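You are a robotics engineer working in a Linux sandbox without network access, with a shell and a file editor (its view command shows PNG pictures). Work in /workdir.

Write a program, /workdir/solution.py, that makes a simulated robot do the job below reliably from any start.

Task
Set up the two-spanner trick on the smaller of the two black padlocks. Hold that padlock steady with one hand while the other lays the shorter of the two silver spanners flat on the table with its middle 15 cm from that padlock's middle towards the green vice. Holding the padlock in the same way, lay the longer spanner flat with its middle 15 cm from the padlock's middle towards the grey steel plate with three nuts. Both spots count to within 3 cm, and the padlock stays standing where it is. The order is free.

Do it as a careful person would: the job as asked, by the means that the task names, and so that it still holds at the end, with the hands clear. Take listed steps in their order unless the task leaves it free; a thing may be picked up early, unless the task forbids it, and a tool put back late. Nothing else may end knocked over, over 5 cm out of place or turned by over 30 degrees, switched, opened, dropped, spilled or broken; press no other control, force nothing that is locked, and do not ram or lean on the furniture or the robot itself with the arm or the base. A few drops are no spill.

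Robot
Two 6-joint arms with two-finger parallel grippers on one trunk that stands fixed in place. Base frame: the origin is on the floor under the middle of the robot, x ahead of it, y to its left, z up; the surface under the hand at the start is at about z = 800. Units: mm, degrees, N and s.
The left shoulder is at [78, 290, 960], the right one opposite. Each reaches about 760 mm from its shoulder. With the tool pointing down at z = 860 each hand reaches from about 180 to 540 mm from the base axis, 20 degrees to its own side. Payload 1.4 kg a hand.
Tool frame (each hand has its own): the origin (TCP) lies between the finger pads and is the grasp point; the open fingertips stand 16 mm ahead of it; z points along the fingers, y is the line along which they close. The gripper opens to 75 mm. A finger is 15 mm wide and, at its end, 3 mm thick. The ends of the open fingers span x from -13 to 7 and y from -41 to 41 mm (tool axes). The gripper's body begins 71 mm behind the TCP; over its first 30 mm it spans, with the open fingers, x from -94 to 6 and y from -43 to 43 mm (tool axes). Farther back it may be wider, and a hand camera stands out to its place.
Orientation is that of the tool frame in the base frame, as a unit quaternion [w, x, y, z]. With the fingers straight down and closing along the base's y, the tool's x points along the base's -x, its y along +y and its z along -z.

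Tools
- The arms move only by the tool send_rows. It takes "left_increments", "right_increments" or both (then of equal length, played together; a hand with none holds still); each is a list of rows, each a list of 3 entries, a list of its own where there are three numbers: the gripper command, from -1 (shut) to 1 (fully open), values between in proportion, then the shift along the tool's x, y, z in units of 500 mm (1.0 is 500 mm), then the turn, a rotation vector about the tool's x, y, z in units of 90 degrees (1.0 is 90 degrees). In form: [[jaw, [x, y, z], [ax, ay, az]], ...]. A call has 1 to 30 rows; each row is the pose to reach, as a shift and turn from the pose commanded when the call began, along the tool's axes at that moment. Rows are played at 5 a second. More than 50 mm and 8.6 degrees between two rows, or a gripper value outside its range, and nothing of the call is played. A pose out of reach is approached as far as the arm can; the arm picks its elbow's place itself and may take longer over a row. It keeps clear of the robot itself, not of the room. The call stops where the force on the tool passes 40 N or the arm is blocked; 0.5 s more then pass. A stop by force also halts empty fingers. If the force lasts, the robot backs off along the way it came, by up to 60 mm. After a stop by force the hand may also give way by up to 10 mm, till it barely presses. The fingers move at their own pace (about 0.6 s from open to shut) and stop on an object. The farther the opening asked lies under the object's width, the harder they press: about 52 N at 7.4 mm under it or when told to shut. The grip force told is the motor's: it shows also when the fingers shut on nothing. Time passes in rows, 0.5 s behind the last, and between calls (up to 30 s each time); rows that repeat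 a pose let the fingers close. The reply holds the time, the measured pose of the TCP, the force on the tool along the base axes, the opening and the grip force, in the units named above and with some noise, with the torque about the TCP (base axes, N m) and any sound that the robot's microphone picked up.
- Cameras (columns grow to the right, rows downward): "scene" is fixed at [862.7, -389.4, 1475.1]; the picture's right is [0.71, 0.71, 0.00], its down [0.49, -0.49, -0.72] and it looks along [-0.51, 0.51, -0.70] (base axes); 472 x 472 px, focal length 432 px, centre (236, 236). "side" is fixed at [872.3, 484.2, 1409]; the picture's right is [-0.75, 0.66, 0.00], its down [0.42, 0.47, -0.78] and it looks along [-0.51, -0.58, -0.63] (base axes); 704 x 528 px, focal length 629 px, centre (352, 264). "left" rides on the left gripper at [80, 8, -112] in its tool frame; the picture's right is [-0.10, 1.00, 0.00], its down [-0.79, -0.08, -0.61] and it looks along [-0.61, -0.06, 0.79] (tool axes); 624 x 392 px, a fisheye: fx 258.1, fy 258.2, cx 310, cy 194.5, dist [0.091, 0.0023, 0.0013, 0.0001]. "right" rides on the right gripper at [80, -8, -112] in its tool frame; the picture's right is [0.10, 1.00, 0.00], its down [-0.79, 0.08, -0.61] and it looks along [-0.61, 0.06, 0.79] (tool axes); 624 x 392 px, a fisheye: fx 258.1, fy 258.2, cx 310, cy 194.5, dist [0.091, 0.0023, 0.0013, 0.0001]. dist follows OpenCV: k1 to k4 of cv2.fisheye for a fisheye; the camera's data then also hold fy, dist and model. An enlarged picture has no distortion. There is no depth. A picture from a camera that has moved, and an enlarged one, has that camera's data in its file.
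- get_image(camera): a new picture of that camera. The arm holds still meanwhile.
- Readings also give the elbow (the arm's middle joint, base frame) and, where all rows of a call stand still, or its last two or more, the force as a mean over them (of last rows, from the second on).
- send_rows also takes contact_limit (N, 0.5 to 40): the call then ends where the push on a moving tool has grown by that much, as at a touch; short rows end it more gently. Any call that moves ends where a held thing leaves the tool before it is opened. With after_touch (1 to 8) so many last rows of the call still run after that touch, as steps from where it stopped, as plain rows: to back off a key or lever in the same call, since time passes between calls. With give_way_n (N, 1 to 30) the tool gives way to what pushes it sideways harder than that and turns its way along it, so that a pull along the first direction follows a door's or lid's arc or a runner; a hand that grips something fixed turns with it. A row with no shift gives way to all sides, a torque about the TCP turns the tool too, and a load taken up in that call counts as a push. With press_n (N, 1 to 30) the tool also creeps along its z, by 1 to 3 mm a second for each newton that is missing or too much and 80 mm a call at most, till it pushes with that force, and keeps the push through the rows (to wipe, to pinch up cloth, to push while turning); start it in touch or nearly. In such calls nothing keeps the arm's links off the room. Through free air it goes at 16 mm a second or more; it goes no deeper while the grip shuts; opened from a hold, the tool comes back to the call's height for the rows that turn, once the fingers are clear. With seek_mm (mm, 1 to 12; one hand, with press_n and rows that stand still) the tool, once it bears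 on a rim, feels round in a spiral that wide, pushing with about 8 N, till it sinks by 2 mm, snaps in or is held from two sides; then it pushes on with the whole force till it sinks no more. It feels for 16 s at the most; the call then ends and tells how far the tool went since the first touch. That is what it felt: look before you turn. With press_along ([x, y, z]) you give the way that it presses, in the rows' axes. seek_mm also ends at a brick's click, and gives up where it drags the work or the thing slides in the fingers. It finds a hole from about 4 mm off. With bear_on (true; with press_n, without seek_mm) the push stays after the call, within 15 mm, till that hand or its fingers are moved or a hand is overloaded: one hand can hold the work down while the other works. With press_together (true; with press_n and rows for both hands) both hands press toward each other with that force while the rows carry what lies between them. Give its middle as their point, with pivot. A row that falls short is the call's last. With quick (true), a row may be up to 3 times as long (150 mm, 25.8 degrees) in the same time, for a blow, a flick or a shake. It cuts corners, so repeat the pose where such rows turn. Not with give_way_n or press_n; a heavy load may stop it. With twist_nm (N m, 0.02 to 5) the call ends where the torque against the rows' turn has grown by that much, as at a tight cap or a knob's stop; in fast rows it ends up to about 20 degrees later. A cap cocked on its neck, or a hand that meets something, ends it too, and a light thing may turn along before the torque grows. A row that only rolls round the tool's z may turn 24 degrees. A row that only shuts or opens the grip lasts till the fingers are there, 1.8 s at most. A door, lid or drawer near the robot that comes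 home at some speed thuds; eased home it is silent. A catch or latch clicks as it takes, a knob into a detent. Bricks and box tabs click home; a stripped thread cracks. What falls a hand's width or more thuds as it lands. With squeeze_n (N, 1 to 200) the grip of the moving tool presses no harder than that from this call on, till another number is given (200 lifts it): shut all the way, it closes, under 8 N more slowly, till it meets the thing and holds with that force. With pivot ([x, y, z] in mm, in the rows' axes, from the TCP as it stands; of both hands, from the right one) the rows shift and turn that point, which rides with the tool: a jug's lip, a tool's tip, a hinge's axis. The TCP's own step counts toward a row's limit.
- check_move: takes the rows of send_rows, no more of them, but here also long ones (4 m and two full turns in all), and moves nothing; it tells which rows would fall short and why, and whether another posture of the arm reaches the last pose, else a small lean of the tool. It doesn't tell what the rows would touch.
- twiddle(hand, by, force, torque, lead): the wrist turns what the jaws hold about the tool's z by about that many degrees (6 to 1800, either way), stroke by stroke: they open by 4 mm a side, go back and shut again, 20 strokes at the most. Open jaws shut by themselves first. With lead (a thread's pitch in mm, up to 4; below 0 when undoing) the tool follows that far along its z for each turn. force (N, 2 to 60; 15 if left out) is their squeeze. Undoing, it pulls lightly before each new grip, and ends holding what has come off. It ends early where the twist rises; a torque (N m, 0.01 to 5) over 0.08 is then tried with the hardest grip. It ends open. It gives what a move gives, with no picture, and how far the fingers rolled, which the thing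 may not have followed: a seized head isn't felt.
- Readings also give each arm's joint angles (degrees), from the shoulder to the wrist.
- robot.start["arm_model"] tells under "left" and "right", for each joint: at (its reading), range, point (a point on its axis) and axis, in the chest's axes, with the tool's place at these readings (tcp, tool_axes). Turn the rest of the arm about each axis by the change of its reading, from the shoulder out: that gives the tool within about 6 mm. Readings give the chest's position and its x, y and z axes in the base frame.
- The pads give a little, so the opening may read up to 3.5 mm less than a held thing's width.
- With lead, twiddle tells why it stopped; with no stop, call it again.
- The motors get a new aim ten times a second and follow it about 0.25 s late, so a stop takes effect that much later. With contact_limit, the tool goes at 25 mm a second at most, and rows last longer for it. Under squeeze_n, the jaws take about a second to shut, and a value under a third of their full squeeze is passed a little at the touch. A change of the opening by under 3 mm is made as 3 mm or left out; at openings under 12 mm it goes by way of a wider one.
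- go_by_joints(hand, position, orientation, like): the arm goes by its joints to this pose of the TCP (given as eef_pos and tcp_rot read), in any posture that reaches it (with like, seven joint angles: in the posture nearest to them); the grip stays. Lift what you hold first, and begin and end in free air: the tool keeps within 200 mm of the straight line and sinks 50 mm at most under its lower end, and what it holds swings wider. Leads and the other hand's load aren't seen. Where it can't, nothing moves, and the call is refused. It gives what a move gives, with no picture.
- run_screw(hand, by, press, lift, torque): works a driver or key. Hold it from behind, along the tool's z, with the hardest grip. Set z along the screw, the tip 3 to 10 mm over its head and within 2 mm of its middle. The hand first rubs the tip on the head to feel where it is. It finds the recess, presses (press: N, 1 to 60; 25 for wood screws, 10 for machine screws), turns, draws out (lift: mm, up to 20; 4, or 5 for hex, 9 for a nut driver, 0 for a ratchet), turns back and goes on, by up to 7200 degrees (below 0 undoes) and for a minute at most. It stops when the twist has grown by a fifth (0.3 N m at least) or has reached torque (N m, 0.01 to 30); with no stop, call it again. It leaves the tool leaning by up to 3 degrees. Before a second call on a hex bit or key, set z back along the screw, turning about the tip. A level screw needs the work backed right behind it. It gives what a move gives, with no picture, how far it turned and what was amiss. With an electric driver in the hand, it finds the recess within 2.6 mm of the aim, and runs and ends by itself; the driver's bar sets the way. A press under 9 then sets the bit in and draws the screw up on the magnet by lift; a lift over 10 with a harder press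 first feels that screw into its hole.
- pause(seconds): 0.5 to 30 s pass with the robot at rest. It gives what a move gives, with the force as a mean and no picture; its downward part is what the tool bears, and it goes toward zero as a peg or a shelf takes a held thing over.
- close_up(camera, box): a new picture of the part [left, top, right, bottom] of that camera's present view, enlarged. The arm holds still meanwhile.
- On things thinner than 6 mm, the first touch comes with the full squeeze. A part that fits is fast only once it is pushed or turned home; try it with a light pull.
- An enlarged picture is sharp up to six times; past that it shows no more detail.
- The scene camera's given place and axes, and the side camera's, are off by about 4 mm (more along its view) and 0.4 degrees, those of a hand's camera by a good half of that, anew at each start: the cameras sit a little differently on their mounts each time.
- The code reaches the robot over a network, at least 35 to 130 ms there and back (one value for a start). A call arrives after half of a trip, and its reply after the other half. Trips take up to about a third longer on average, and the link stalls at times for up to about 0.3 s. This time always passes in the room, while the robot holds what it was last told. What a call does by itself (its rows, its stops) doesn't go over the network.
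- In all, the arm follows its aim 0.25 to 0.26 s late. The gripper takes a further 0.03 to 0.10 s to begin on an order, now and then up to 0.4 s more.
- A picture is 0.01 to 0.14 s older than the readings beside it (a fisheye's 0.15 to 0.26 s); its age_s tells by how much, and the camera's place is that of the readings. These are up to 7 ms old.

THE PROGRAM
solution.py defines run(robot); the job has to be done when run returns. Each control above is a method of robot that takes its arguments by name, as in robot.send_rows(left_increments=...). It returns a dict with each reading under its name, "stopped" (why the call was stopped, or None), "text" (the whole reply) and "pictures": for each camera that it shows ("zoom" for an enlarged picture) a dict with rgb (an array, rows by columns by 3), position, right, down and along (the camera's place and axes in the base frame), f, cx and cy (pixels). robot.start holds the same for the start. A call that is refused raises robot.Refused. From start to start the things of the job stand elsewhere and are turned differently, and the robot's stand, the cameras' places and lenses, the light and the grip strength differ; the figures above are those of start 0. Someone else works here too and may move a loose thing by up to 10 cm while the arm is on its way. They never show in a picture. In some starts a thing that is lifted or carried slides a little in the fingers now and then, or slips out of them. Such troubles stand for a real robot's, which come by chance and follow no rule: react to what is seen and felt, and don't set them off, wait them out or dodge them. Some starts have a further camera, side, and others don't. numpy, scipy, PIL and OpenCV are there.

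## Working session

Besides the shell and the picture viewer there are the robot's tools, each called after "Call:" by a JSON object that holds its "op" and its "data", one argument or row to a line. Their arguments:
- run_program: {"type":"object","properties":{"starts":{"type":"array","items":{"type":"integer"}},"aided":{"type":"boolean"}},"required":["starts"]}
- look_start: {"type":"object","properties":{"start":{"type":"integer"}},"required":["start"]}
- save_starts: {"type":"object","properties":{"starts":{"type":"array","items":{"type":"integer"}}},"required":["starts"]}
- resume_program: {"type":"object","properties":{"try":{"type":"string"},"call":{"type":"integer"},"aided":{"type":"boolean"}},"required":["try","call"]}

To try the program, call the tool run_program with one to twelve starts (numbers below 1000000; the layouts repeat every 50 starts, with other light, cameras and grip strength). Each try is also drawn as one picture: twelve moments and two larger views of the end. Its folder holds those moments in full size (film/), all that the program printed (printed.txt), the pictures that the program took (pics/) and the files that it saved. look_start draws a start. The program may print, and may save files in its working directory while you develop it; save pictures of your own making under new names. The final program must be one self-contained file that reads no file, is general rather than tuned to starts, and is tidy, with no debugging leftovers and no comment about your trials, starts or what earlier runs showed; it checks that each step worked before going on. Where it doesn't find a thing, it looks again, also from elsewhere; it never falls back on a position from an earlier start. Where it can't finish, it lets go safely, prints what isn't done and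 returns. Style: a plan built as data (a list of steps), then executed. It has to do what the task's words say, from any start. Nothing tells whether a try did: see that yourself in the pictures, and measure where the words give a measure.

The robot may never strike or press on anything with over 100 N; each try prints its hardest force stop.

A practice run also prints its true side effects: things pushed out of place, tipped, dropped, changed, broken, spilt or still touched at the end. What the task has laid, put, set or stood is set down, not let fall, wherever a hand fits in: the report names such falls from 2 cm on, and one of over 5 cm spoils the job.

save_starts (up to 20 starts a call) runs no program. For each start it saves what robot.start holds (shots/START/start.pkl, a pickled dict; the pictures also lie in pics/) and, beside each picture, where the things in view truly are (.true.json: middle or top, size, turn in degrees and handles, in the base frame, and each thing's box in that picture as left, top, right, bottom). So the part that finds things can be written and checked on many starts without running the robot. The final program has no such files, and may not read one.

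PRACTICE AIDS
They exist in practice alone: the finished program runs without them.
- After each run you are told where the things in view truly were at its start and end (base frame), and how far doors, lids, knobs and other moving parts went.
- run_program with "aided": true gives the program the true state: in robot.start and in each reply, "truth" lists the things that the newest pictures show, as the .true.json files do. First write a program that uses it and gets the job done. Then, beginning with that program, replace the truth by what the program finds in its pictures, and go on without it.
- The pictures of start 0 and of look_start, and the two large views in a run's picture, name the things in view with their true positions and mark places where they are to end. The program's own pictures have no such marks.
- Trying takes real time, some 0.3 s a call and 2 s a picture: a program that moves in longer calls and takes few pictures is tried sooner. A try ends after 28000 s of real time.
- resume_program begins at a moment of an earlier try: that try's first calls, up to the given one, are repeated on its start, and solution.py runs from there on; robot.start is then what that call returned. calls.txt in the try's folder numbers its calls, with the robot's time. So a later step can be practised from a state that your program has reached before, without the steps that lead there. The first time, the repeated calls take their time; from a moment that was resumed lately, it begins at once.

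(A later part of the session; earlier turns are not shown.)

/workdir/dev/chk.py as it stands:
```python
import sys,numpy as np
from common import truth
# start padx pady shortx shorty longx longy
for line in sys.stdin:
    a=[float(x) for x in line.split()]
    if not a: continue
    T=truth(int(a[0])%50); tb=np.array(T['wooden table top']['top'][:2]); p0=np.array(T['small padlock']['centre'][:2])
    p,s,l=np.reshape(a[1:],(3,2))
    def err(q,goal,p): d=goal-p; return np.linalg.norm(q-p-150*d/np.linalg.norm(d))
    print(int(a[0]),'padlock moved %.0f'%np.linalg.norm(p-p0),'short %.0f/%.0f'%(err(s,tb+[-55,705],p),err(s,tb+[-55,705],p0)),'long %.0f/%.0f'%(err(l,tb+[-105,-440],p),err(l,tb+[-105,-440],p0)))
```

View /workdir/runs/019_start712/film.png

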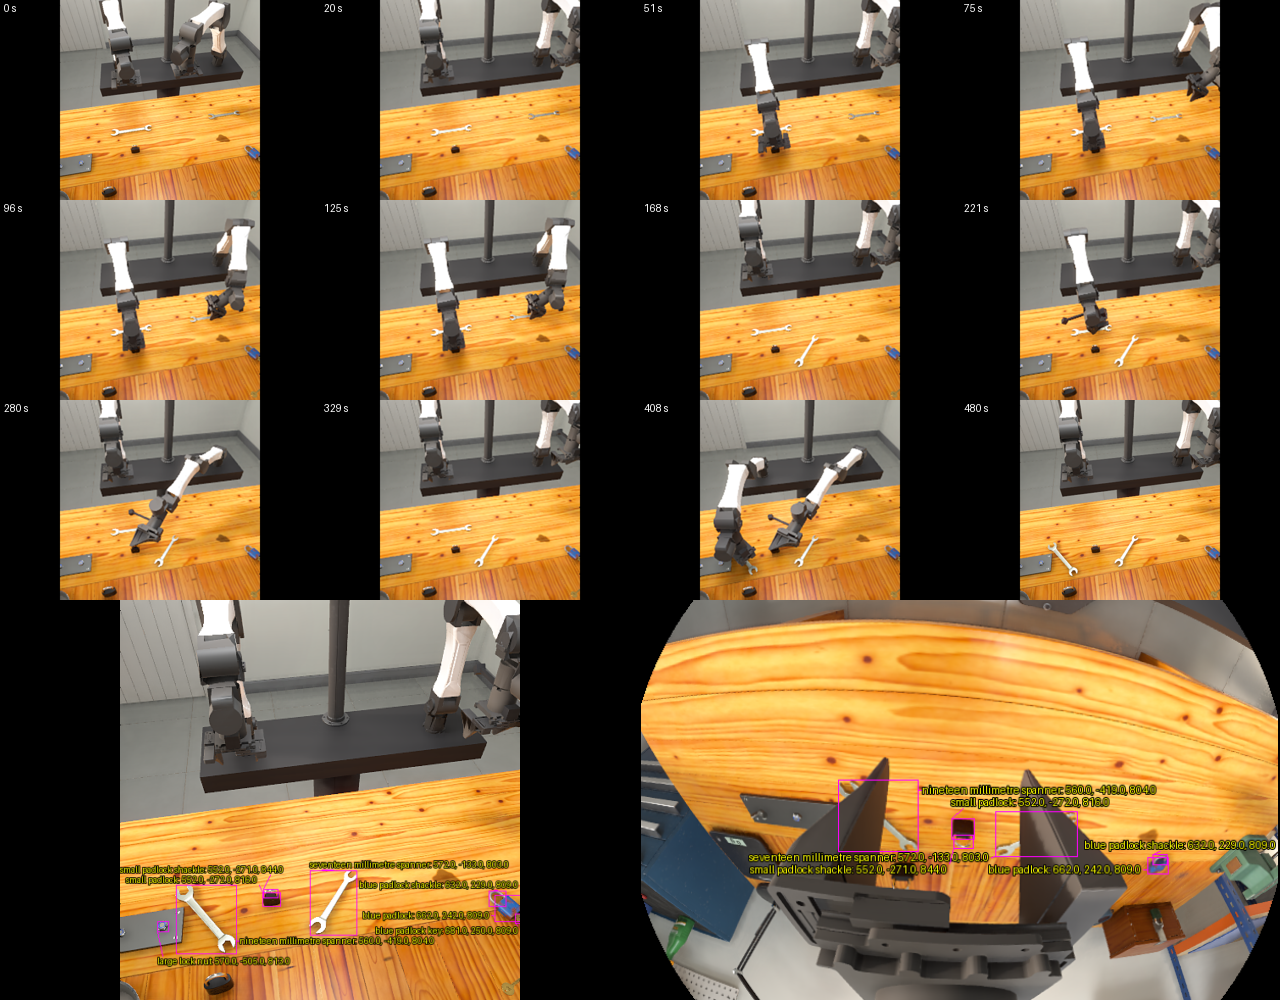

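Call:
{"op": "run_program", "data": {
  "starts": [2002,3009,4015,5020,6025,7030,8033,9040,10044,11047,12008,13031]
}}

```text
start 2002: the program ran to its end; ended at 311 s after 154 calls; force stops 0; side effects: none; picture: runs/020_start2002/film.png
truly, at the start (base frame, mm): small padlock middle [414.0, -148.0, 816.0], turned -90.0 degrees; seventeen millimetre spanner middle [211.0, 191.0, 803.0], turned -90.0 degrees; wooden table top top [625.0, -50.0, 800.0], turned -90.0 degrees; nineteen millimetre spanner middle [306.0, -224.0, 804.0], turned -90.0 degrees; small padlock shackle middle [414.0, -147.0, 844.0], slid to 0.1 (shut 0.0, open 8.0); large lock nut middle [520.0, -405.0, 813.0], turned -90.0 degrees; small lock nut middle [520.0, -490.0, 812.0], turned -90.0 degrees; big padlock shackle middle [663.0, -284.0, 852.0], slid to 0.1 (shut 0.0, open 11.0); big padlock middle [663.0, -285.0, 819.0], turned -82.0 degrees; wing nut middle [520.0, -575.0, 818.0], turned -90.0 degrees
truly, at the end (base frame, mm): small padlock middle [414.0, -150.0, 816.0], turned -89.0 degrees; seventeen millimetre spanner middle [438.0, -3.0, 803.0], turned -96.0 degrees; wooden table top top [625.0, -50.0, 800.0], turned -90.0 degrees; nineteen millimetre spanner middle [458.0, -290.0, 804.0], turned -143.0 degrees; small padlock shackle middle [414.0, -149.0, 844.0], slid to 0.1 (shut 0.0, open 8.0); large lock nut middle [520.0, -405.0, 813.0], turned -90.0 degrees; blue padlock shackle middle [582.0, 329.0, 809.0], slid to 0.1 (shut 0.0, open 9.0); small lock nut middle [520.0, -490.0, 812.0], turned -90.0 degrees; blue padlock middle [612.0, 342.0, 809.0], turned -65.0 degrees; wing nut middle [520.0, -575.0, 818.0], turned -90.0 degrees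; big padlock shackle middle [663.0, -284.0, 852.0], slid to 0.1 (shut 0.0, open 11.0); big padlock middle [663.0, -285.0, 819.0], turned -82.0 degrees
truly, parts that move: small padlock shackle slides from 0 (shut) to 8 (open) mm: 0.1 at the start, 0.1 to 0.1 on the way, 0.1 at the end; big padlock shackle slides from 0 (shut) to 11 (open) mm: 0.1 at the start, 0.1 to 0.1 on the way, 0.1 at the end; blue padlock shackle slides from 0 (shut) to 9 (open) mm: 0.1 at the start, 0.1 to 0.1 on the way, 0.1 at the end
Setback: the short spanner isn't where it was
Both spanners lie on their spots.

start 3009: the program ran to its end; ended at 339 s after 167 calls; force stops 0; side effects: none; picture: runs/020_start3009/film.png
truly, at the start (base frame, mm): small padlock middle [445.0, 37.0, 816.0], turned -90.0 degrees; seventeen millimetre spanner middle [309.0, 319.0, 803.0], turned -90.0 degrees; wooden table top top [625.0, -50.0, 800.0], turned -90.0 degrees; nineteen millimetre spanner middle [291.0, -72.0, 804.0], turned -90.0 degrees; small padlock shackle middle [445.0, 38.0, 844.0], slid to 0.1 (shut 0.0, open 8.0); large lock nut middle [520.0, -405.0, 813.0], turned -90.0 degrees; small lock nut middle [520.0, -490.0, 812.0], turned -90.0 degrees; wing nut middle [520.0, -575.0, 818.0], turned -90.0 degrees; blue padlock shackle middle [582.0, 329.0, 809.0], slid to 0.1 (shut 0.0, open 9.0); big padlock shackle middle [663.0, -284.0, 852.0], slid to 0.1 (shut 0.0, open 11.0); blue padlock middle [612.0, 342.0, 809.0], turned -65.0 degrees; washer middle [682.0, -476.0, 815.0], turned -90.0 degrees; big padlock middle [663.0, -285.0, 819.0], turned -82.0 degrees; nut middle [688.0, -512.0, 818.0], turned -90.0 degrees
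truly, at the end (base frame, mm): small padlock middle [444.0, 37.0, 816.0], turned -90.0 degrees; seventeen millimetre spanner middle [468.0, 180.0, 803.0], turned -146.0 degrees; wooden table top top [625.0, -50.0, 800.0], turned -90.0 degrees; nineteen millimetre spanner middle [463.0, -112.0, 804.0], turned -105.0 degrees; large lock nut middle [520.0, -405.0, 813.0], turned -90.0 degrees; small padlock shackle middle [444.0, 38.0, 844.0], slid to 0.1 (shut 0.0, open 8.0); blue padlock shackle middle [582.0, 329.0, 809.0], slid to 0.1 (shut 0.0, open 9.0); small lock nut middle [520.0, -490.0, 812.0], turned -90.0 degrees; blue padlock middle [612.0, 342.0, 809.0], turned -65.0 degrees; big padlock shackle middle [663.0, -284.0, 852.0], slid to 0.1 (shut 0.0, open 11.0); wing nut middle [520.0, -575.0, 818.0], turned -90.0 degrees; big padlock middle [663.0, -285.0, 819.0], turned -82.0 degrees
truly, parts that move: small padlock shackle slides from 0 (shut) to 8 (open) mm: 0.1 at the start, 0.1 to 0.1 on the way, 0.1 at the end; blue padlock shackle slides from 0 (shut) to 9 (open) mm: 0.1 at the start, 0.1 to 0.1 on the way, 0.1 at the end; big padlock shackle slides from 0 (shut) to 11 (open) mm: 0.1 at the start, 0.1 to 0.1 on the way, 0.1 at the end
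Setback: the short spanner isn't where it was
Both spanners lie on their spots.

start 4015: the program ran to its end; ended at 268 s after 142 calls; force stops 0; side effects: none; picture: runs/020_start4015/film.png
truly, at the start (base frame, mm): small padlock middle [605.0, -79.0, 816.0], turned -90.0 degrees; seventeen millimetre spanner middle [484.0, 168.0, 803.0], turned -90.0 degrees; wooden table top top [625.0, -150.0, 800.0], turned -90.0 degrees; nineteen millimetre spanner middle [489.0, -281.0, 804.0], turned -90.0 degrees; small padlock shackle middle [605.0, -78.0, 844.0], slid to 0.1 (shut 0.0, open 8.0); blue padlock shackle middle [582.0, 229.0, 809.0], slid to 0.1 (shut 0.0, open 9.0); blue padlock middle [612.0, 242.0, 809.0], turned -65.0 degrees; large lock nut middle [520.0, -505.0, 813.0], turned -90.0 degrees
truly, at the end (base frame, mm): small padlock middle [603.0, -77.0, 816.0], turned -90.0 degrees; seventeen millimetre spanner middle [601.0, 68.0, 803.0], turned -45.0 degrees; wooden table top top [625.0, -150.0, 800.0], turned -90.0 degrees; nineteen millimetre spanner middle [580.0, -230.0, 804.0], turned -119.0 degrees; blue padlock shackle middle [582.0, 229.0, 809.0], slid to 0.1 (shut 0.0, open 9.0); large lock nut middle [520.0, -505.0, 813.0], turned -90.0 degrees; blue padlock middle [612.0, 242.0, 809.0], turned -65.0 degrees; blue padlock cylinder middle [620.0, 245.0, 809.0], turned to -0.0 degrees (shut 0.0, open 75.0); blue padlock key middle [631.0, 250.0, 809.0], turned -65.0 degrees; big padlock shackle middle [662.0, -384.0, 852.0], slid to 0.1 (shut 0.0, open 11.0); small padlock shackle middle [603.0, -76.0, 844.0], slid to 0.1 (shut 0.0, open 8.0); small lock nut middle [520.0, -590.0, 812.0], turned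 -90.0 degrees; big padlock middle [663.0, -385.0, 819.0], turned -82.0 degrees; vice jaw middle [570.0, 620.0, 870.0], slid to -0.0 (shut 0.0, open 80.0)
truly, parts that move: small padlock shackle slides from 0 (shut) to 8 (open) mm: 0.1 at the start, 0.1 to 0.1 on the way, 0.1 at the end; blue padlock shackle slides from 0 (shut) to 9 (open) mm: 0.1 at the start, 0.1 to 0.1 on the way, 0.1 at the end; vice jaw slides from 0 (shut) to 80 (open) mm: -0 at the start, -0 to -0 on the way, -0 at the end; big padlock shackle slides from 0 (shut) to 11 (open) mm: 0.1 at the start, 0.1 to 0.1 on the way, 0.1 at the end; blue padlock cylinder turns from 0 (shut) to 75 (open) degrees: -0 at the start, -0 to -0 on the way, -0 at the end; green padlock shackle slides from 0 (shut) to 8 (open) mm: 0.1 at the start, 0.1 to 0.1 on the way, 0.1 at the end
Both spanners lie on their spots.

start 5020: the program ran to its end; ended at 317 s after 166 calls; force stops 0; side effects: none; picture: runs/020_start5020/film.png
truly, at the start (base frame, mm): small padlock middle [623.0, -78.0, 816.0], turned -90.0 degrees; seventeen millimetre spanner middle [366.0, 29.0, 803.0], turned -90.0 degrees; wooden table top top [625.0, -150.0, 800.0], turned -90.0 degrees; nineteen millimetre spanner middle [423.0, -305.0, 804.0], turned -90.0 degrees; small padlock shackle middle [623.0, -77.0, 844.0], slid to 0.1 (shut 0.0, open 8.0); large lock nut middle [520.0, -505.0, 813.0], turned -90.0 degrees; big padlock shackle middle [662.0, -384.0, 852.0], slid to 0.1 (shut 0.0, open 11.0); blue padlock shackle middle [582.0, 229.0, 809.0], slid to 0.1 (shut 0.0, open 9.0); big padlock middle [663.0, -385.0, 819.0], turned -82.0 degrees; blue padlock middle [612.0, 242.0, 809.0],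 turned -65.0 degrees; small lock nut middle [520.0, -590.0, 812.0], turned -90.0 degrees
truly, at the end (base frame, mm): small padlock middle [623.0, -76.0, 816.0], turned -90.0 degrees; seventeen millimetre spanner middle [617.0, 69.0, 803.0], turned -37.0 degrees; wooden table top top [625.0, -150.0, 800.0], turned -90.0 degrees; nineteen millimetre spanner middle [596.0, -223.0, 804.0], turned -132.0 degrees; blue padlock shackle middle [582.0, 229.0, 809.0], slid to 0.1 (shut 0.0, open 9.0); large lock nut middle [520.0, -505.0, 813.0], turned -90.0 degrees; blue padlock middle [612.0, 242.0, 809.0], turned -65.0 degrees; blue padlock key middle [631.0, 250.0, 809.0], turned -65.0 degrees; big padlock shackle middle [662.0, -384.0, 852.0], slid to 0.1 (shut 0.0, open 11.0); small lock nut middle [520.0, -590.0, 812.0], turned -90.0 degrees; big padlock middle [663.0, -385.0, 819.0], turned -82.0 degrees; small padlock shackle middle [623.0, -75.0, 844.0], slid to 0.1 (shut 0.0, open 8.0); vice jaw middle [570.0, 620.0, 870.0], slid to -0.0 (shut 0.0, open 80.0)
truly, parts that move: small padlock shackle slides from 0 (shut) to 8 (open) mm: 0.1 at the start, 0.1 to 0.1 on the way, 0.1 at the end; big padlock shackle slides from 0 (shut) to 11 (open) mm: 0.1 at the start, 0.1 to 0.1 on the way, 0.1 at the end; blue padlock shackle slides from 0 (shut) to 9 (open) mm: 0.1 at the start, 0.1 to 0.1 on the way, 0.1 at the end; vice jaw slides from 0 (shut) to 80 (open) mm: -0 at the start, -0 to -0 on the way, -0 at the end; green padlock shackle slides from 0 (shut) to 8 (open) mm: 0.1 at the start, 0.1 to 0.1 on the way, 0.1 at the end; hasp turns from 0 (shut) to 175 (open) degrees: 0 at the start, 0 to 0 on the way, 0 at the end
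Both spanners lie on their spots.

start 6025: the program ran to its end; ended at 265 s after 139 calls; force stops 0; side effects: none; picture: runs/020_start6025/film.png
truly, at the start (base frame, mm): small padlock middle [487.0, -72.0, 816.0], turned -90.0 degrees; seventeen millimetre spanner middle [537.0, 199.0, 803.0], turned -90.0 degrees; wooden table top top [675.0, -150.0, 800.0], turned -90.0 degrees; nineteen millimetre spanner middle [318.0, -188.0, 804.0], turned -90.0 degrees; small padlock shackle middle [487.0, -71.0, 844.0], slid to 0.1 (shut 0.0, open 8.0); blue padlock shackle middle [632.0, 229.0, 809.0], slid to 0.1 (shut 0.0, open 9.0)
truly, at the end (base frame, mm): small padlock middle [487.0, -73.0, 816.0], turned -90.0 degrees; seventeen millimetre spanner middle [514.0, 71.0, 803.0], turned -90.0 degrees; wooden table top top [675.0, -150.0, 800.0], turned -90.0 degrees; nineteen millimetre spanner middle [512.0, -221.0, 804.0], turned -91.0 degrees; small padlock shackle middle [488.0, -73.0, 844.0], slid to 0.1 (shut 0.0, open 8.0); large lock nut middle [570.0, -505.0, 813.0], turned -90.0 degrees; blue padlock shackle middle [632.0, 229.0, 809.0], slid to 0.1 (shut 0.0, open 9.0); blue padlock middle [662.0, 242.0, 809.0], turned -65.0 degrees; blue padlock key middle [681.0, 250.0, 809.0], turned -65.0 degrees; small lock nut middle [570.0, -590.0, 812.0], turned -90.0 degrees
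truly, parts that move: small padlock shackle slides from 0 (shut) to 8 (open) mm: 0.1 at the start, 0.1 to 0.1 on the way, 0.1 at the end; blue padlock shackle slides from 0 (shut) to 9 (open) mm: 0.1 at the start, 0.1 to 0.1 on the way, 0.1 at the end; vice jaw slides from 0 (shut) to 80 (open) mm: -0 at the start, -0 to -0 on the way, -0 at the end; big padlock shackle slides from 0 (shut) to 11 (open) mm: 0.1 at the start, 0.1 to 0.1 on the way, 0.1 at the end; green padlock shackle slides from 0 (shut) to 8 (open) mm: 0.1 at the start, 0.1 to 0.1 on the way, 0.1 at the end; hasp turns from 0 (shut) to 175 (open) degrees: 0 at the start, 0 to 0 on the way, 0 at the end
Both spanners lie on their spots.

start 7030: the program ran to its end; ended at 475 s after 246 calls; force stops 0; side effects: none; picture: runs/020_start7030/film.png
truly, at the start (base frame, mm): small padlock middle [415.0, -193.0, 816.0], turned -90.0 degrees; seventeen millimetre spanner middle [308.0, -16.0, 803.0], turned -90.0 degrees; wooden table top top [675.0, -150.0, 800.0], turned -90.0 degrees; nineteen millimetre spanner middle [328.0, -420.0, 804.0], turned -90.0 degrees; small padlock shackle middle [415.0, -192.0, 844.0], slid to 0.1 (shut 0.0, open 8.0); large lock nut middle [570.0, -505.0, 813.0], turned -90.0 degrees
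truly, at the end (base frame, mm): small padlock middle [414.0, -190.0, 816.0], turned -90.0 degrees; seventeen millimetre spanner middle [455.0, -52.0, 803.0], turned -87.0 degrees; wooden table top top [675.0, -150.0, 800.0], turned -90.0 degrees; nineteen millimetre spanner middle [466.0, -331.0, 804.0], turned -23.0 degrees; small padlock shackle middle [414.0, -190.0, 844.0], slid to 0.1 (shut 0.0, open 8.0); blue padlock shackle middle [632.0, 229.0, 809.0], slid to 0.1 (shut 0.0, open 9.0); large lock nut middle [570.0, -505.0, 813.0], turned -90.0 degrees; blue padlock middle [662.0, 242.0, 809.0], turned -65.0 degrees; blue padlock key middle [681.0, 250.0, 809.0], turned -65.0 degrees
truly, parts that move: small padlock shackle slides from 0 (shut) to 8 (open) mm: 0.1 at the start, 0.1 to 0.1 on the way, 0.1 at the end; blue padlock shackle slides from 0 (shut) to 9 (open) mm: 0.1 at the start, 0.1 to 0.1 on the way, 0.1 at the end; vice jaw slides from 0 (shut) to 80 (open) mm: -0 at the start, -0 to -0 on the way, -0 at the end; big padlock shackle slides from 0 (shut) to 11 (open) mm: 0.1 at the start, 0.1 to 0.1 on the way, 0.1 at the end
Setback: the spanner slipped out of the right hand
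Setback: the spanner slipped out of the left hand
Both spanners lie on their spots.

start 8033: the program ran to its end; ended at 293 s after 157 calls; force stops 0; side effects: none; picture: runs/020_start8033/film.png
truly, at the start (base frame, mm): small padlock middle [505.0, 34.0, 816.0], turned -90.0 degrees; seventeen millimetre spanner middle [376.0, 145.0, 803.0], turned -90.0 degrees; wooden table top top [675.0, -100.0, 800.0], turned -90.0 degrees; nineteen millimetre spanner middle [394.0, -162.0, 804.0], turned -90.0 degrees; small padlock shackle middle [505.0, 35.0, 844.0], slid to 0.1 (shut 0.0, open 8.0); blue padlock shackle middle [632.0, 279.0, 809.0], slid to 0.1 (shut 0.0, open 9.0); blue padlock middle [662.0, 292.0, 809.0], turned -65.0 degrees
truly, at the end (base frame, mm): small padlock middle [502.0, 35.0, 816.0], turned -90.0 degrees; seventeen millimetre spanner middle [533.0, 182.0, 803.0], turned -92.0 degrees; wooden table top top [675.0, -100.0, 800.0], turned -90.0 degrees; nineteen millimetre spanner middle [518.0, -116.0, 804.0], turned -101.0 degrees; small padlock shackle middle [502.0, 36.0, 844.0], slid to 0.1 (shut 0.0, open 8.0); large lock nut middle [570.0, -455.0, 813.0], turned -90.0 degrees; blue padlock shackle middle [632.0, 279.0, 809.0], slid to 0.1 (shut 0.0, open 9.0); small lock nut middle [570.0, -540.0, 812.0], turned -90.0 degrees; blue padlock middle [662.0, 292.0, 809.0], turned -65.0 degrees; blue padlock key middle [681.0, 300.0, 809.0], turned -65.0 degrees
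truly, parts that move: small padlock shackle slides from 0 (shut) to 8 (open) mm: 0.1 at the start, 0.1 to 0.1 on the way, 0.1 at the end; blue padlock shackle slides from 0 (shut) to 9 (open) mm: 0.1 at the start, 0.1 to 0.1 on the way, 0.1 at the end; big padlock shackle slides from 0 (shut) to 11 (open) mm: 0.1 at the start, 0.1 to 0.1 on the way, 0.1 at the end; green padlock shackle slides from 0 (shut) to 8 (open) mm: 0.1 at the start, 0.1 to 0.1 on the way, 0.1 at the end
Setback: the short spanner isn't where it was
Both spanners lie on their spots.

start 9040: the program ran to its end; ended at 337 s after 166 calls; force stops 0; side effects: none; picture: runs/020_start9040/film.png
truly, at the start (base frame, mm): small padlock middle [472.0, 60.0, 816.0], turned -90.0 degrees; seventeen millimetre spanner middle [288.0, 68.0, 803.0], turned -90.0 degrees; wooden table top top [675.0, -100.0, 800.0], turned -90.0 degrees; nineteen millimetre spanner middle [320.0, -137.0, 804.0], turned -90.0 degrees; small padlock shackle middle [472.0, 61.0, 844.0], slid to 0.1 (shut 0.0, open 8.0); blue padlock shackle middle [632.0, 279.0, 809.0], slid to 0.1 (shut 0.0, open 9.0); blue padlock middle [662.0, 292.0, 809.0], turned -65.0 degrees
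truly, at the end (base frame, mm): small padlock middle [472.0, 63.0, 816.0], turned -90.0 degrees; seventeen millimetre spanner middle [510.0, 207.0, 803.0], turned -98.0 degrees; wooden table top top [675.0, -100.0, 800.0], turned -90.0 degrees; nineteen millimetre spanner middle [497.0, -90.0, 804.0], turned -98.0 degrees; small padlock shackle middle [472.0, 63.0, 844.0], slid to 0.1 (shut 0.0, open 8.0); large lock nut middle [570.0, -455.0, 813.0], turned -90.0 degrees; blue padlock shackle middle [632.0, 279.0, 809.0], slid to 0.1 (shut 0.0, open 9.0); small lock nut middle [570.0, -540.0, 812.0], turned -90.0 degrees; blue padlock middle [662.0, 292.0, 809.0], turned -65.0 degrees
truly, parts that move: small padlock shackle slides from 0 (shut) to 8 (open) mm: 0.1 at the start, 0.1 to 0.1 on the way, 0.1 at the end; blue padlock shackle slides from 0 (shut) to 9 (open) mm: 0.1 at the start, 0.1 to 0.1 on the way, 0.1 at the end; big padlock shackle slides from 0 (shut) to 11 (open) mm: 0.1 at the start, 0.1 to 0.1 on the way, 0.1 at the end; green padlock shackle slides from 0 (shut) to 8 (open) mm: 0.1 at the start, 0.1 to 0.1 on the way, 0.1 at the end; vice jaw slides from 0 (shut) to 80 (open) mm: -0 at the start, -0 to -0 on the way, -0 at the end
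Setback: the long spanner isn't where it was
Both spanners lie on their spots.

start 10044: the program ran to its end; ended at 343 s after 180 calls; force stops 0; side effects: none; picture: runs/020_start10044/film.png
truly, at the start (base frame, mm): small padlock middle [613.0, -79.0, 816.0], turned -90.0 degrees; seventeen millimetre spanner middle [378.0, 87.0, 803.0], turned -90.0 degrees; wooden table top top [675.0, -150.0, 800.0], turned -90.0 degrees; nineteen millimetre spanner middle [418.0, -524.0, 804.0], turned -90.0 degrees; small padlock shackle middle [613.0, -78.0, 844.0], slid to 0.1 (shut 0.0, open 8.0); large lock nut middle [570.0, -505.0, 813.0], turned -90.0 degrees; big padlock shackle middle [712.0, -384.0, 852.0], slid to 0.1 (shut 0.0, open 11.0); blue padlock shackle middle [632.0, 229.0, 809.0], slid to 0.1 (shut 0.0, open 9.0)
truly, at the end (base frame, mm): small padlock middle [612.0, -78.0, 816.0], turned -90.0 degrees; seventeen millimetre spanner middle [621.0, 68.0, 803.0], turned -43.0 degrees; wooden table top top [675.0, -150.0, 800.0], turned -90.0 degrees; nineteen millimetre spanner middle [601.0, -226.0, 804.0], turned -22.0 degrees; blue padlock shackle middle [632.0, 229.0, 809.0], slid to 0.1 (shut 0.0, open 9.0); large lock nut middle [570.0, -505.0, 813.0], turned -90.0 degrees; blue padlock middle [662.0, 242.0, 809.0], turned -65.0 degrees; small padlock shackle middle [612.0, -78.0, 844.0], slid to 0.1 (shut 0.0, open 8.0); blue padlock key middle [681.0, 250.0, 809.0], turned -65.0 degrees; small lock nut middle [570.0, -590.0, 812.0], turned -90.0 degrees
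truly, parts that move: small padlock shackle slides from 0 (shut) to 8 (open) mm: 0.1 at the start, 0.1 to 0.1 on the way, 0.1 at the end; big padlock shackle slides from 0 (shut) to 11 (open) mm: 0.1 at the start, 0.1 to 0.1 on the way, 0.1 at the end; blue padlock shackle slides from 0 (shut) to 9 (open) mm: 0.1 at the start, 0.1 to 0.1 on the way, 0.1 at the end; green padlock shackle slides from 0 (shut) to 8 (open) mm: 0.1 at the start, 0.1 to 0.1 on the way, 0.1 at the end; blue padlock cylinder turns from 0 (shut) to 75 (open) degrees: -0 at the start, -0 to -0 on the way, -0 at the end
Setback: the long spanner has moved
Setback: the spanner slipped out of the right hand
Both spanners lie on their spots.

start 11047: the program ran to its end; ended at 382 s after 200 calls; force stops 0; side effects: none; picture: runs/020_start11047/film.png
truly, at the start (base frame, mm): small padlock middle [593.0, -87.0, 816.0], turned -90.0 degrees; seventeen millimetre spanner middle [507.0, 143.0, 803.0], turned -90.0 degrees; wooden table top top [725.0, -100.0, 800.0], turned -90.0 degrees; nineteen millimetre spanner middle [439.0, -272.0, 804.0], turned -90.0 degrees; small padlock shackle middle [593.0, -86.0, 844.0], slid to 0.1 (shut 0.0, open 8.0); large lock nut middle [620.0, -455.0, 813.0], turned -90.0 degrees
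truly, at the end (base frame, mm): small padlock middle [590.0, -87.0, 816.0], turned -90.0 degrees; seventeen millimetre spanner middle [619.0, 55.0, 803.0], turned -40.0 degrees; wooden table top top [725.0, -100.0, 800.0], turned -90.0 degrees; nineteen millimetre spanner middle [596.0, -239.0, 804.0], turned -138.0 degrees; small padlock shackle middle [590.0, -87.0, 844.0], slid to 0.1 (shut 0.0, open 8.0); large lock nut middle [620.0, -455.0, 813.0], turned -90.0 degrees; blue padlock shackle middle [682.0, 279.0, 809.0], slid to 0.1 (shut 0.0, open 9.0)
truly, parts that move: small padlock shackle slides from 0 (shut) to 8 (open) mm: 0.1 at the start, 0.1 to 0.1 on the way, 0.1 at the end; blue padlock shackle slides from 0 (shut) to 9 (open) mm: 0.1 at the start, 0.1 to 0.1 on the way, 0.1 at the end; big padlock shackle slides from 0 (shut) to 11 (open) mm: 0.1 at the start, 0.1 to 0.1 on the way, 0.1 at the end
Setback: the short spanner has moved
Setback: the spanner slipped out of the right hand
Setback: the spanner slipped out of the right hand
Both spanners lie on their spots.

start 12008: the program ran to its end; ended at 305 s after 149 calls; force stops 0; side effects: none; picture: runs/020_start12008/film.png
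truly, at the start (base frame, mm): small padlock middle [458.0, -288.0, 816.0], turned -90.0 degrees; seventeen millimetre spanner middle [367.0, -85.0, 803.0], turned -90.0 degrees; wooden table top top [675.0, -150.0, 800.0], turned -90.0 degrees; nineteen millimetre spanner middle [318.0, -475.0, 804.0], turned -90.0 degrees; small padlock shackle middle [458.0, -287.0, 844.0], slid to 0.1 (shut 0.0, open 8.0); large lock nut middle [570.0, -505.0, 813.0], turned -90.0 degrees
truly, at the end (base frame, mm): small padlock middle [457.0, -288.0, 816.0], turned -88.0 degrees; seventeen millimetre spanner middle [486.0, -143.0, 803.0], turned -49.0 degrees; wooden table top top [675.0, -150.0, 800.0], turned -90.0 degrees; nineteen millimetre spanner middle [511.0, -431.0, 804.0], turned -2.0 degrees; small padlock shackle middle [457.0, -287.0, 844.0], slid to 0.1 (shut 0.0, open 8.0); blue padlock shackle middle [632.0, 229.0, 809.0], slid to 0.1 (shut 0.0, open 9.0); large lock nut middle [570.0, -505.0, 813.0], turned -90.0 degrees; blue padlock middle [662.0, 242.0, 809.0], turned -65.0 degrees; small lock nut middle [570.0, -590.0, 812.0], turned -90.0 degrees
truly, parts that move: small padlock shackle slides from 0 (shut) to 8 (open) mm: 0.1 at the start, 0.1 to 0.1 on the way, 0.1 at the end; blue padlock shackle slides from 0 (shut) to 9 (open) mm: 0.1 at the start, 0.1 to 0.1 on the way, 0.1 at the end; big padlock shackle slides from 0 (shut) to 11 (open) mm: 0.1 at the start, 0.1 to 0.1 on the way, 0.1 at the end; vice jaw slides from 0 (shut) to 80 (open) mm: -0 at the start, -0 to -0 on the way, -0 at the end
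Both spanners lie on their spots.

start 13031: the program ran to its end; ended at 339 s after 170 calls; force stops 0; side effects: none; picture: runs/020_start13031/film.png
truly, at the start (base frame, mm): small padlock middle [701.0, 14.0, 816.0], turned -90.0 degrees; seventeen millimetre spanner middle [453.0, 205.0, 803.0], turned -90.0 degrees; wooden table top top [725.0, -100.0, 800.0], turned -90.0 degrees; nineteen millimetre spanner middle [492.0, -96.0, 804.0], turned -90.0 degrees
truly, at the end (base frame, mm): small padlock middle [702.0, 15.0, 816.0], turned -90.0 degrees; seventeen millimetre spanner middle [703.0, 156.0, 803.0], turned -14.0 degrees; wooden table top top [725.0, -100.0, 800.0], turned -90.0 degrees; nineteen millimetre spanner middle [681.0, -133.0, 804.0], turned -161.0 degrees; large lock nut middle [620.0, -455.0, 813.0], turned -90.0 degrees; blue padlock shackle middle [682.0, 279.0, 809.0], slid to 0.1 (shut 0.0, open 9.0)
truly, parts that move: blue padlock shackle slides from 0 (shut) to 9 (open) mm: 0.1 at the start, 0.1 to 0.1 on the way, 0.1 at the end; small padlock shackle slides from 0 (shut) to 8 (open) mm: 0.1 at the start, 0.1 to 0.1 on the way, 0.1 at the end; big padlock shackle slides from 0 (shut) to 11 (open) mm: 0.1 at the start, 0.1 to 0.1 on the way, 0.1 at the end; green padlock shackle slides from 0 (shut) to 8 (open) mm: 0.1 at the start, 0.1 to 0.1 on the way, 0.1 at the end; hasp turns from 0 (shut) to 175 (open) degrees: 0 at the start, 0 to 0 on the way, 0 at the end
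Setback: the spanner slipped out of the left hand
Both spanners lie on their spots.
```

```bash
cd /workdir/dev; python3 chk.py <<'E'
2002 414 -150 438 -3 458 -290
3009 444 37 468 180 463 -112
4015 603 -77 601 68 580 -230
5020 623 -76 617 69 596 -223
6025 487 -73 514 71 512 -221
7030 414 -190 455 -52 466 -331
8033 502 35 533 182 518 -116
9040 472 63 510 207 497 -90
10044 612 -78 621 68 601 -226
11047 590 -87 619 55 596 -239
12008 457 -288 486 -143 511 -431
13031 702 15 703 156 681 -133
E
cd ..; cmp solution.py runs/020_start13031/solution.py && cmp solution.py runs/019_start500/solution.py && echo same; cat runs/019_*/printed.txt runs/020_*/printed.txt | sort | uniq -c; echo slips-in $(grep -l slipped runs/019_*/printed.txt runs/020_*/printed.txt | wc -l) moved-in $(grep -lE "isn't where|has moved" runs/019_*/printed.txt runs/020_*/printed.txt | wc -l)
```

```text
2002 padlock moved 2 short 5/5 long 3/1
3009 padlock moved 1 short 7/8 long 2/3
4015 padlock moved 3 short 8/5 long 5/3
5020 padlock moved 2 short 8/7 long 2/3
6025 padlock moved 1 short 5/6 long 1/2
7030 padlock moved 3 short 7/4 long 3/4
8033 padlock moved 3 short 1/2 long 3/4
9040 padlock moved 3 short 2/3 long 5/2
10044 padlock moved 1 short 8/7 long 2/3
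11047 padlock moved 3 short 14/12 long 5/6
12008 padlock moved 1 short 2/2 long 3/3
13031 padlock moved 1 short 13/13 long 1/2
same
     24 Both spanners lie on their spots.
      1 Setback: the long spanner has moved
      2 Setback: the long spanner isn't where it was
      1 Setback: the short spanner has moved
      5 Setback: the short spanner isn't where it was
      3 Setback: the spanner slipped out of the left hand
      6 Setback: the spanner slipped out of the right hand
      1 Setback: there is no clear way to take and lay the spanner
slips-in 6 moved-in 9
```

View /workdir/runs/020_start7030/film.png

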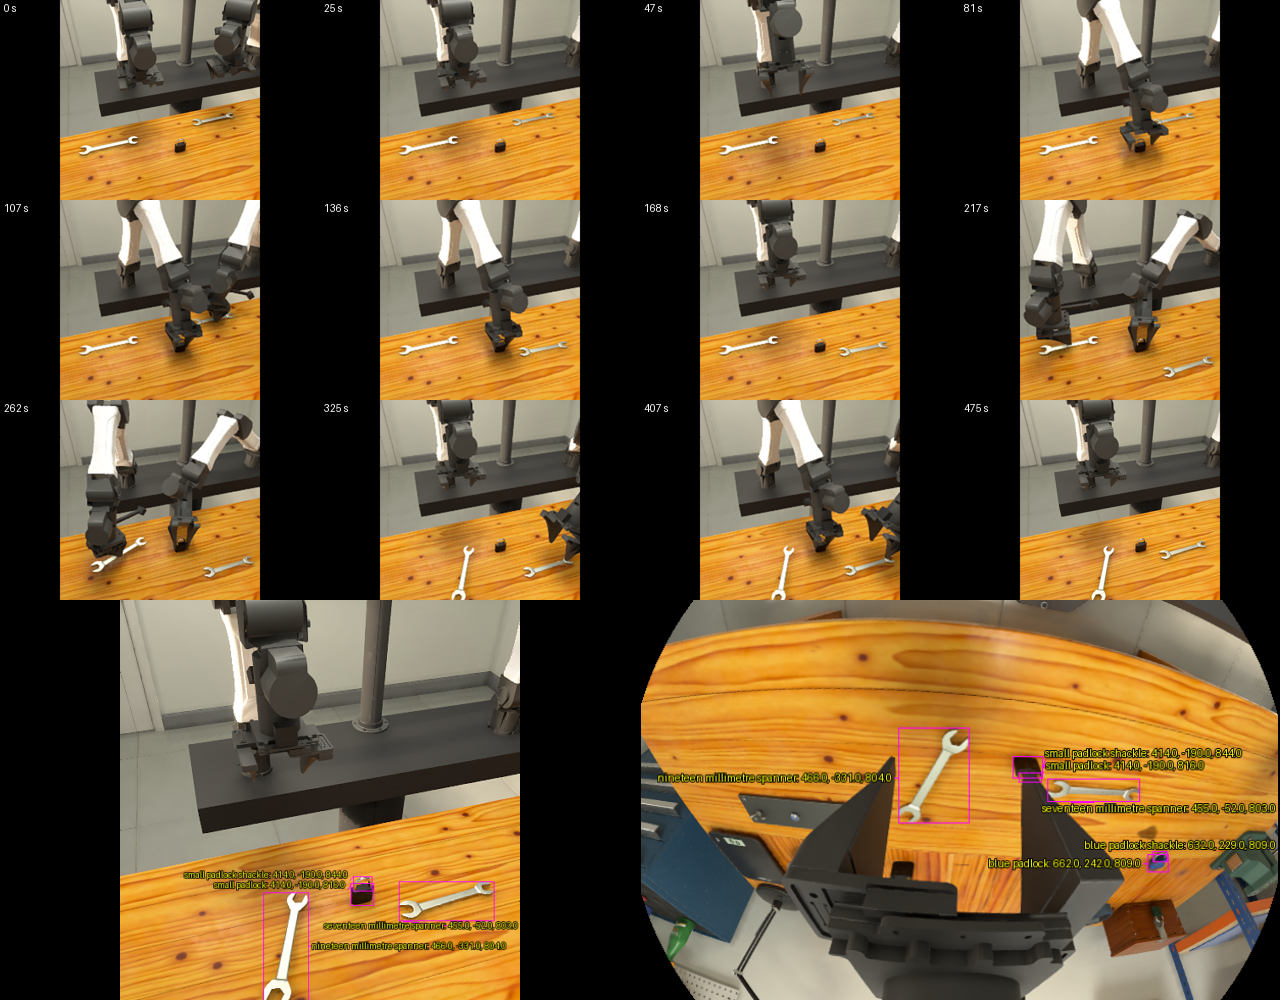

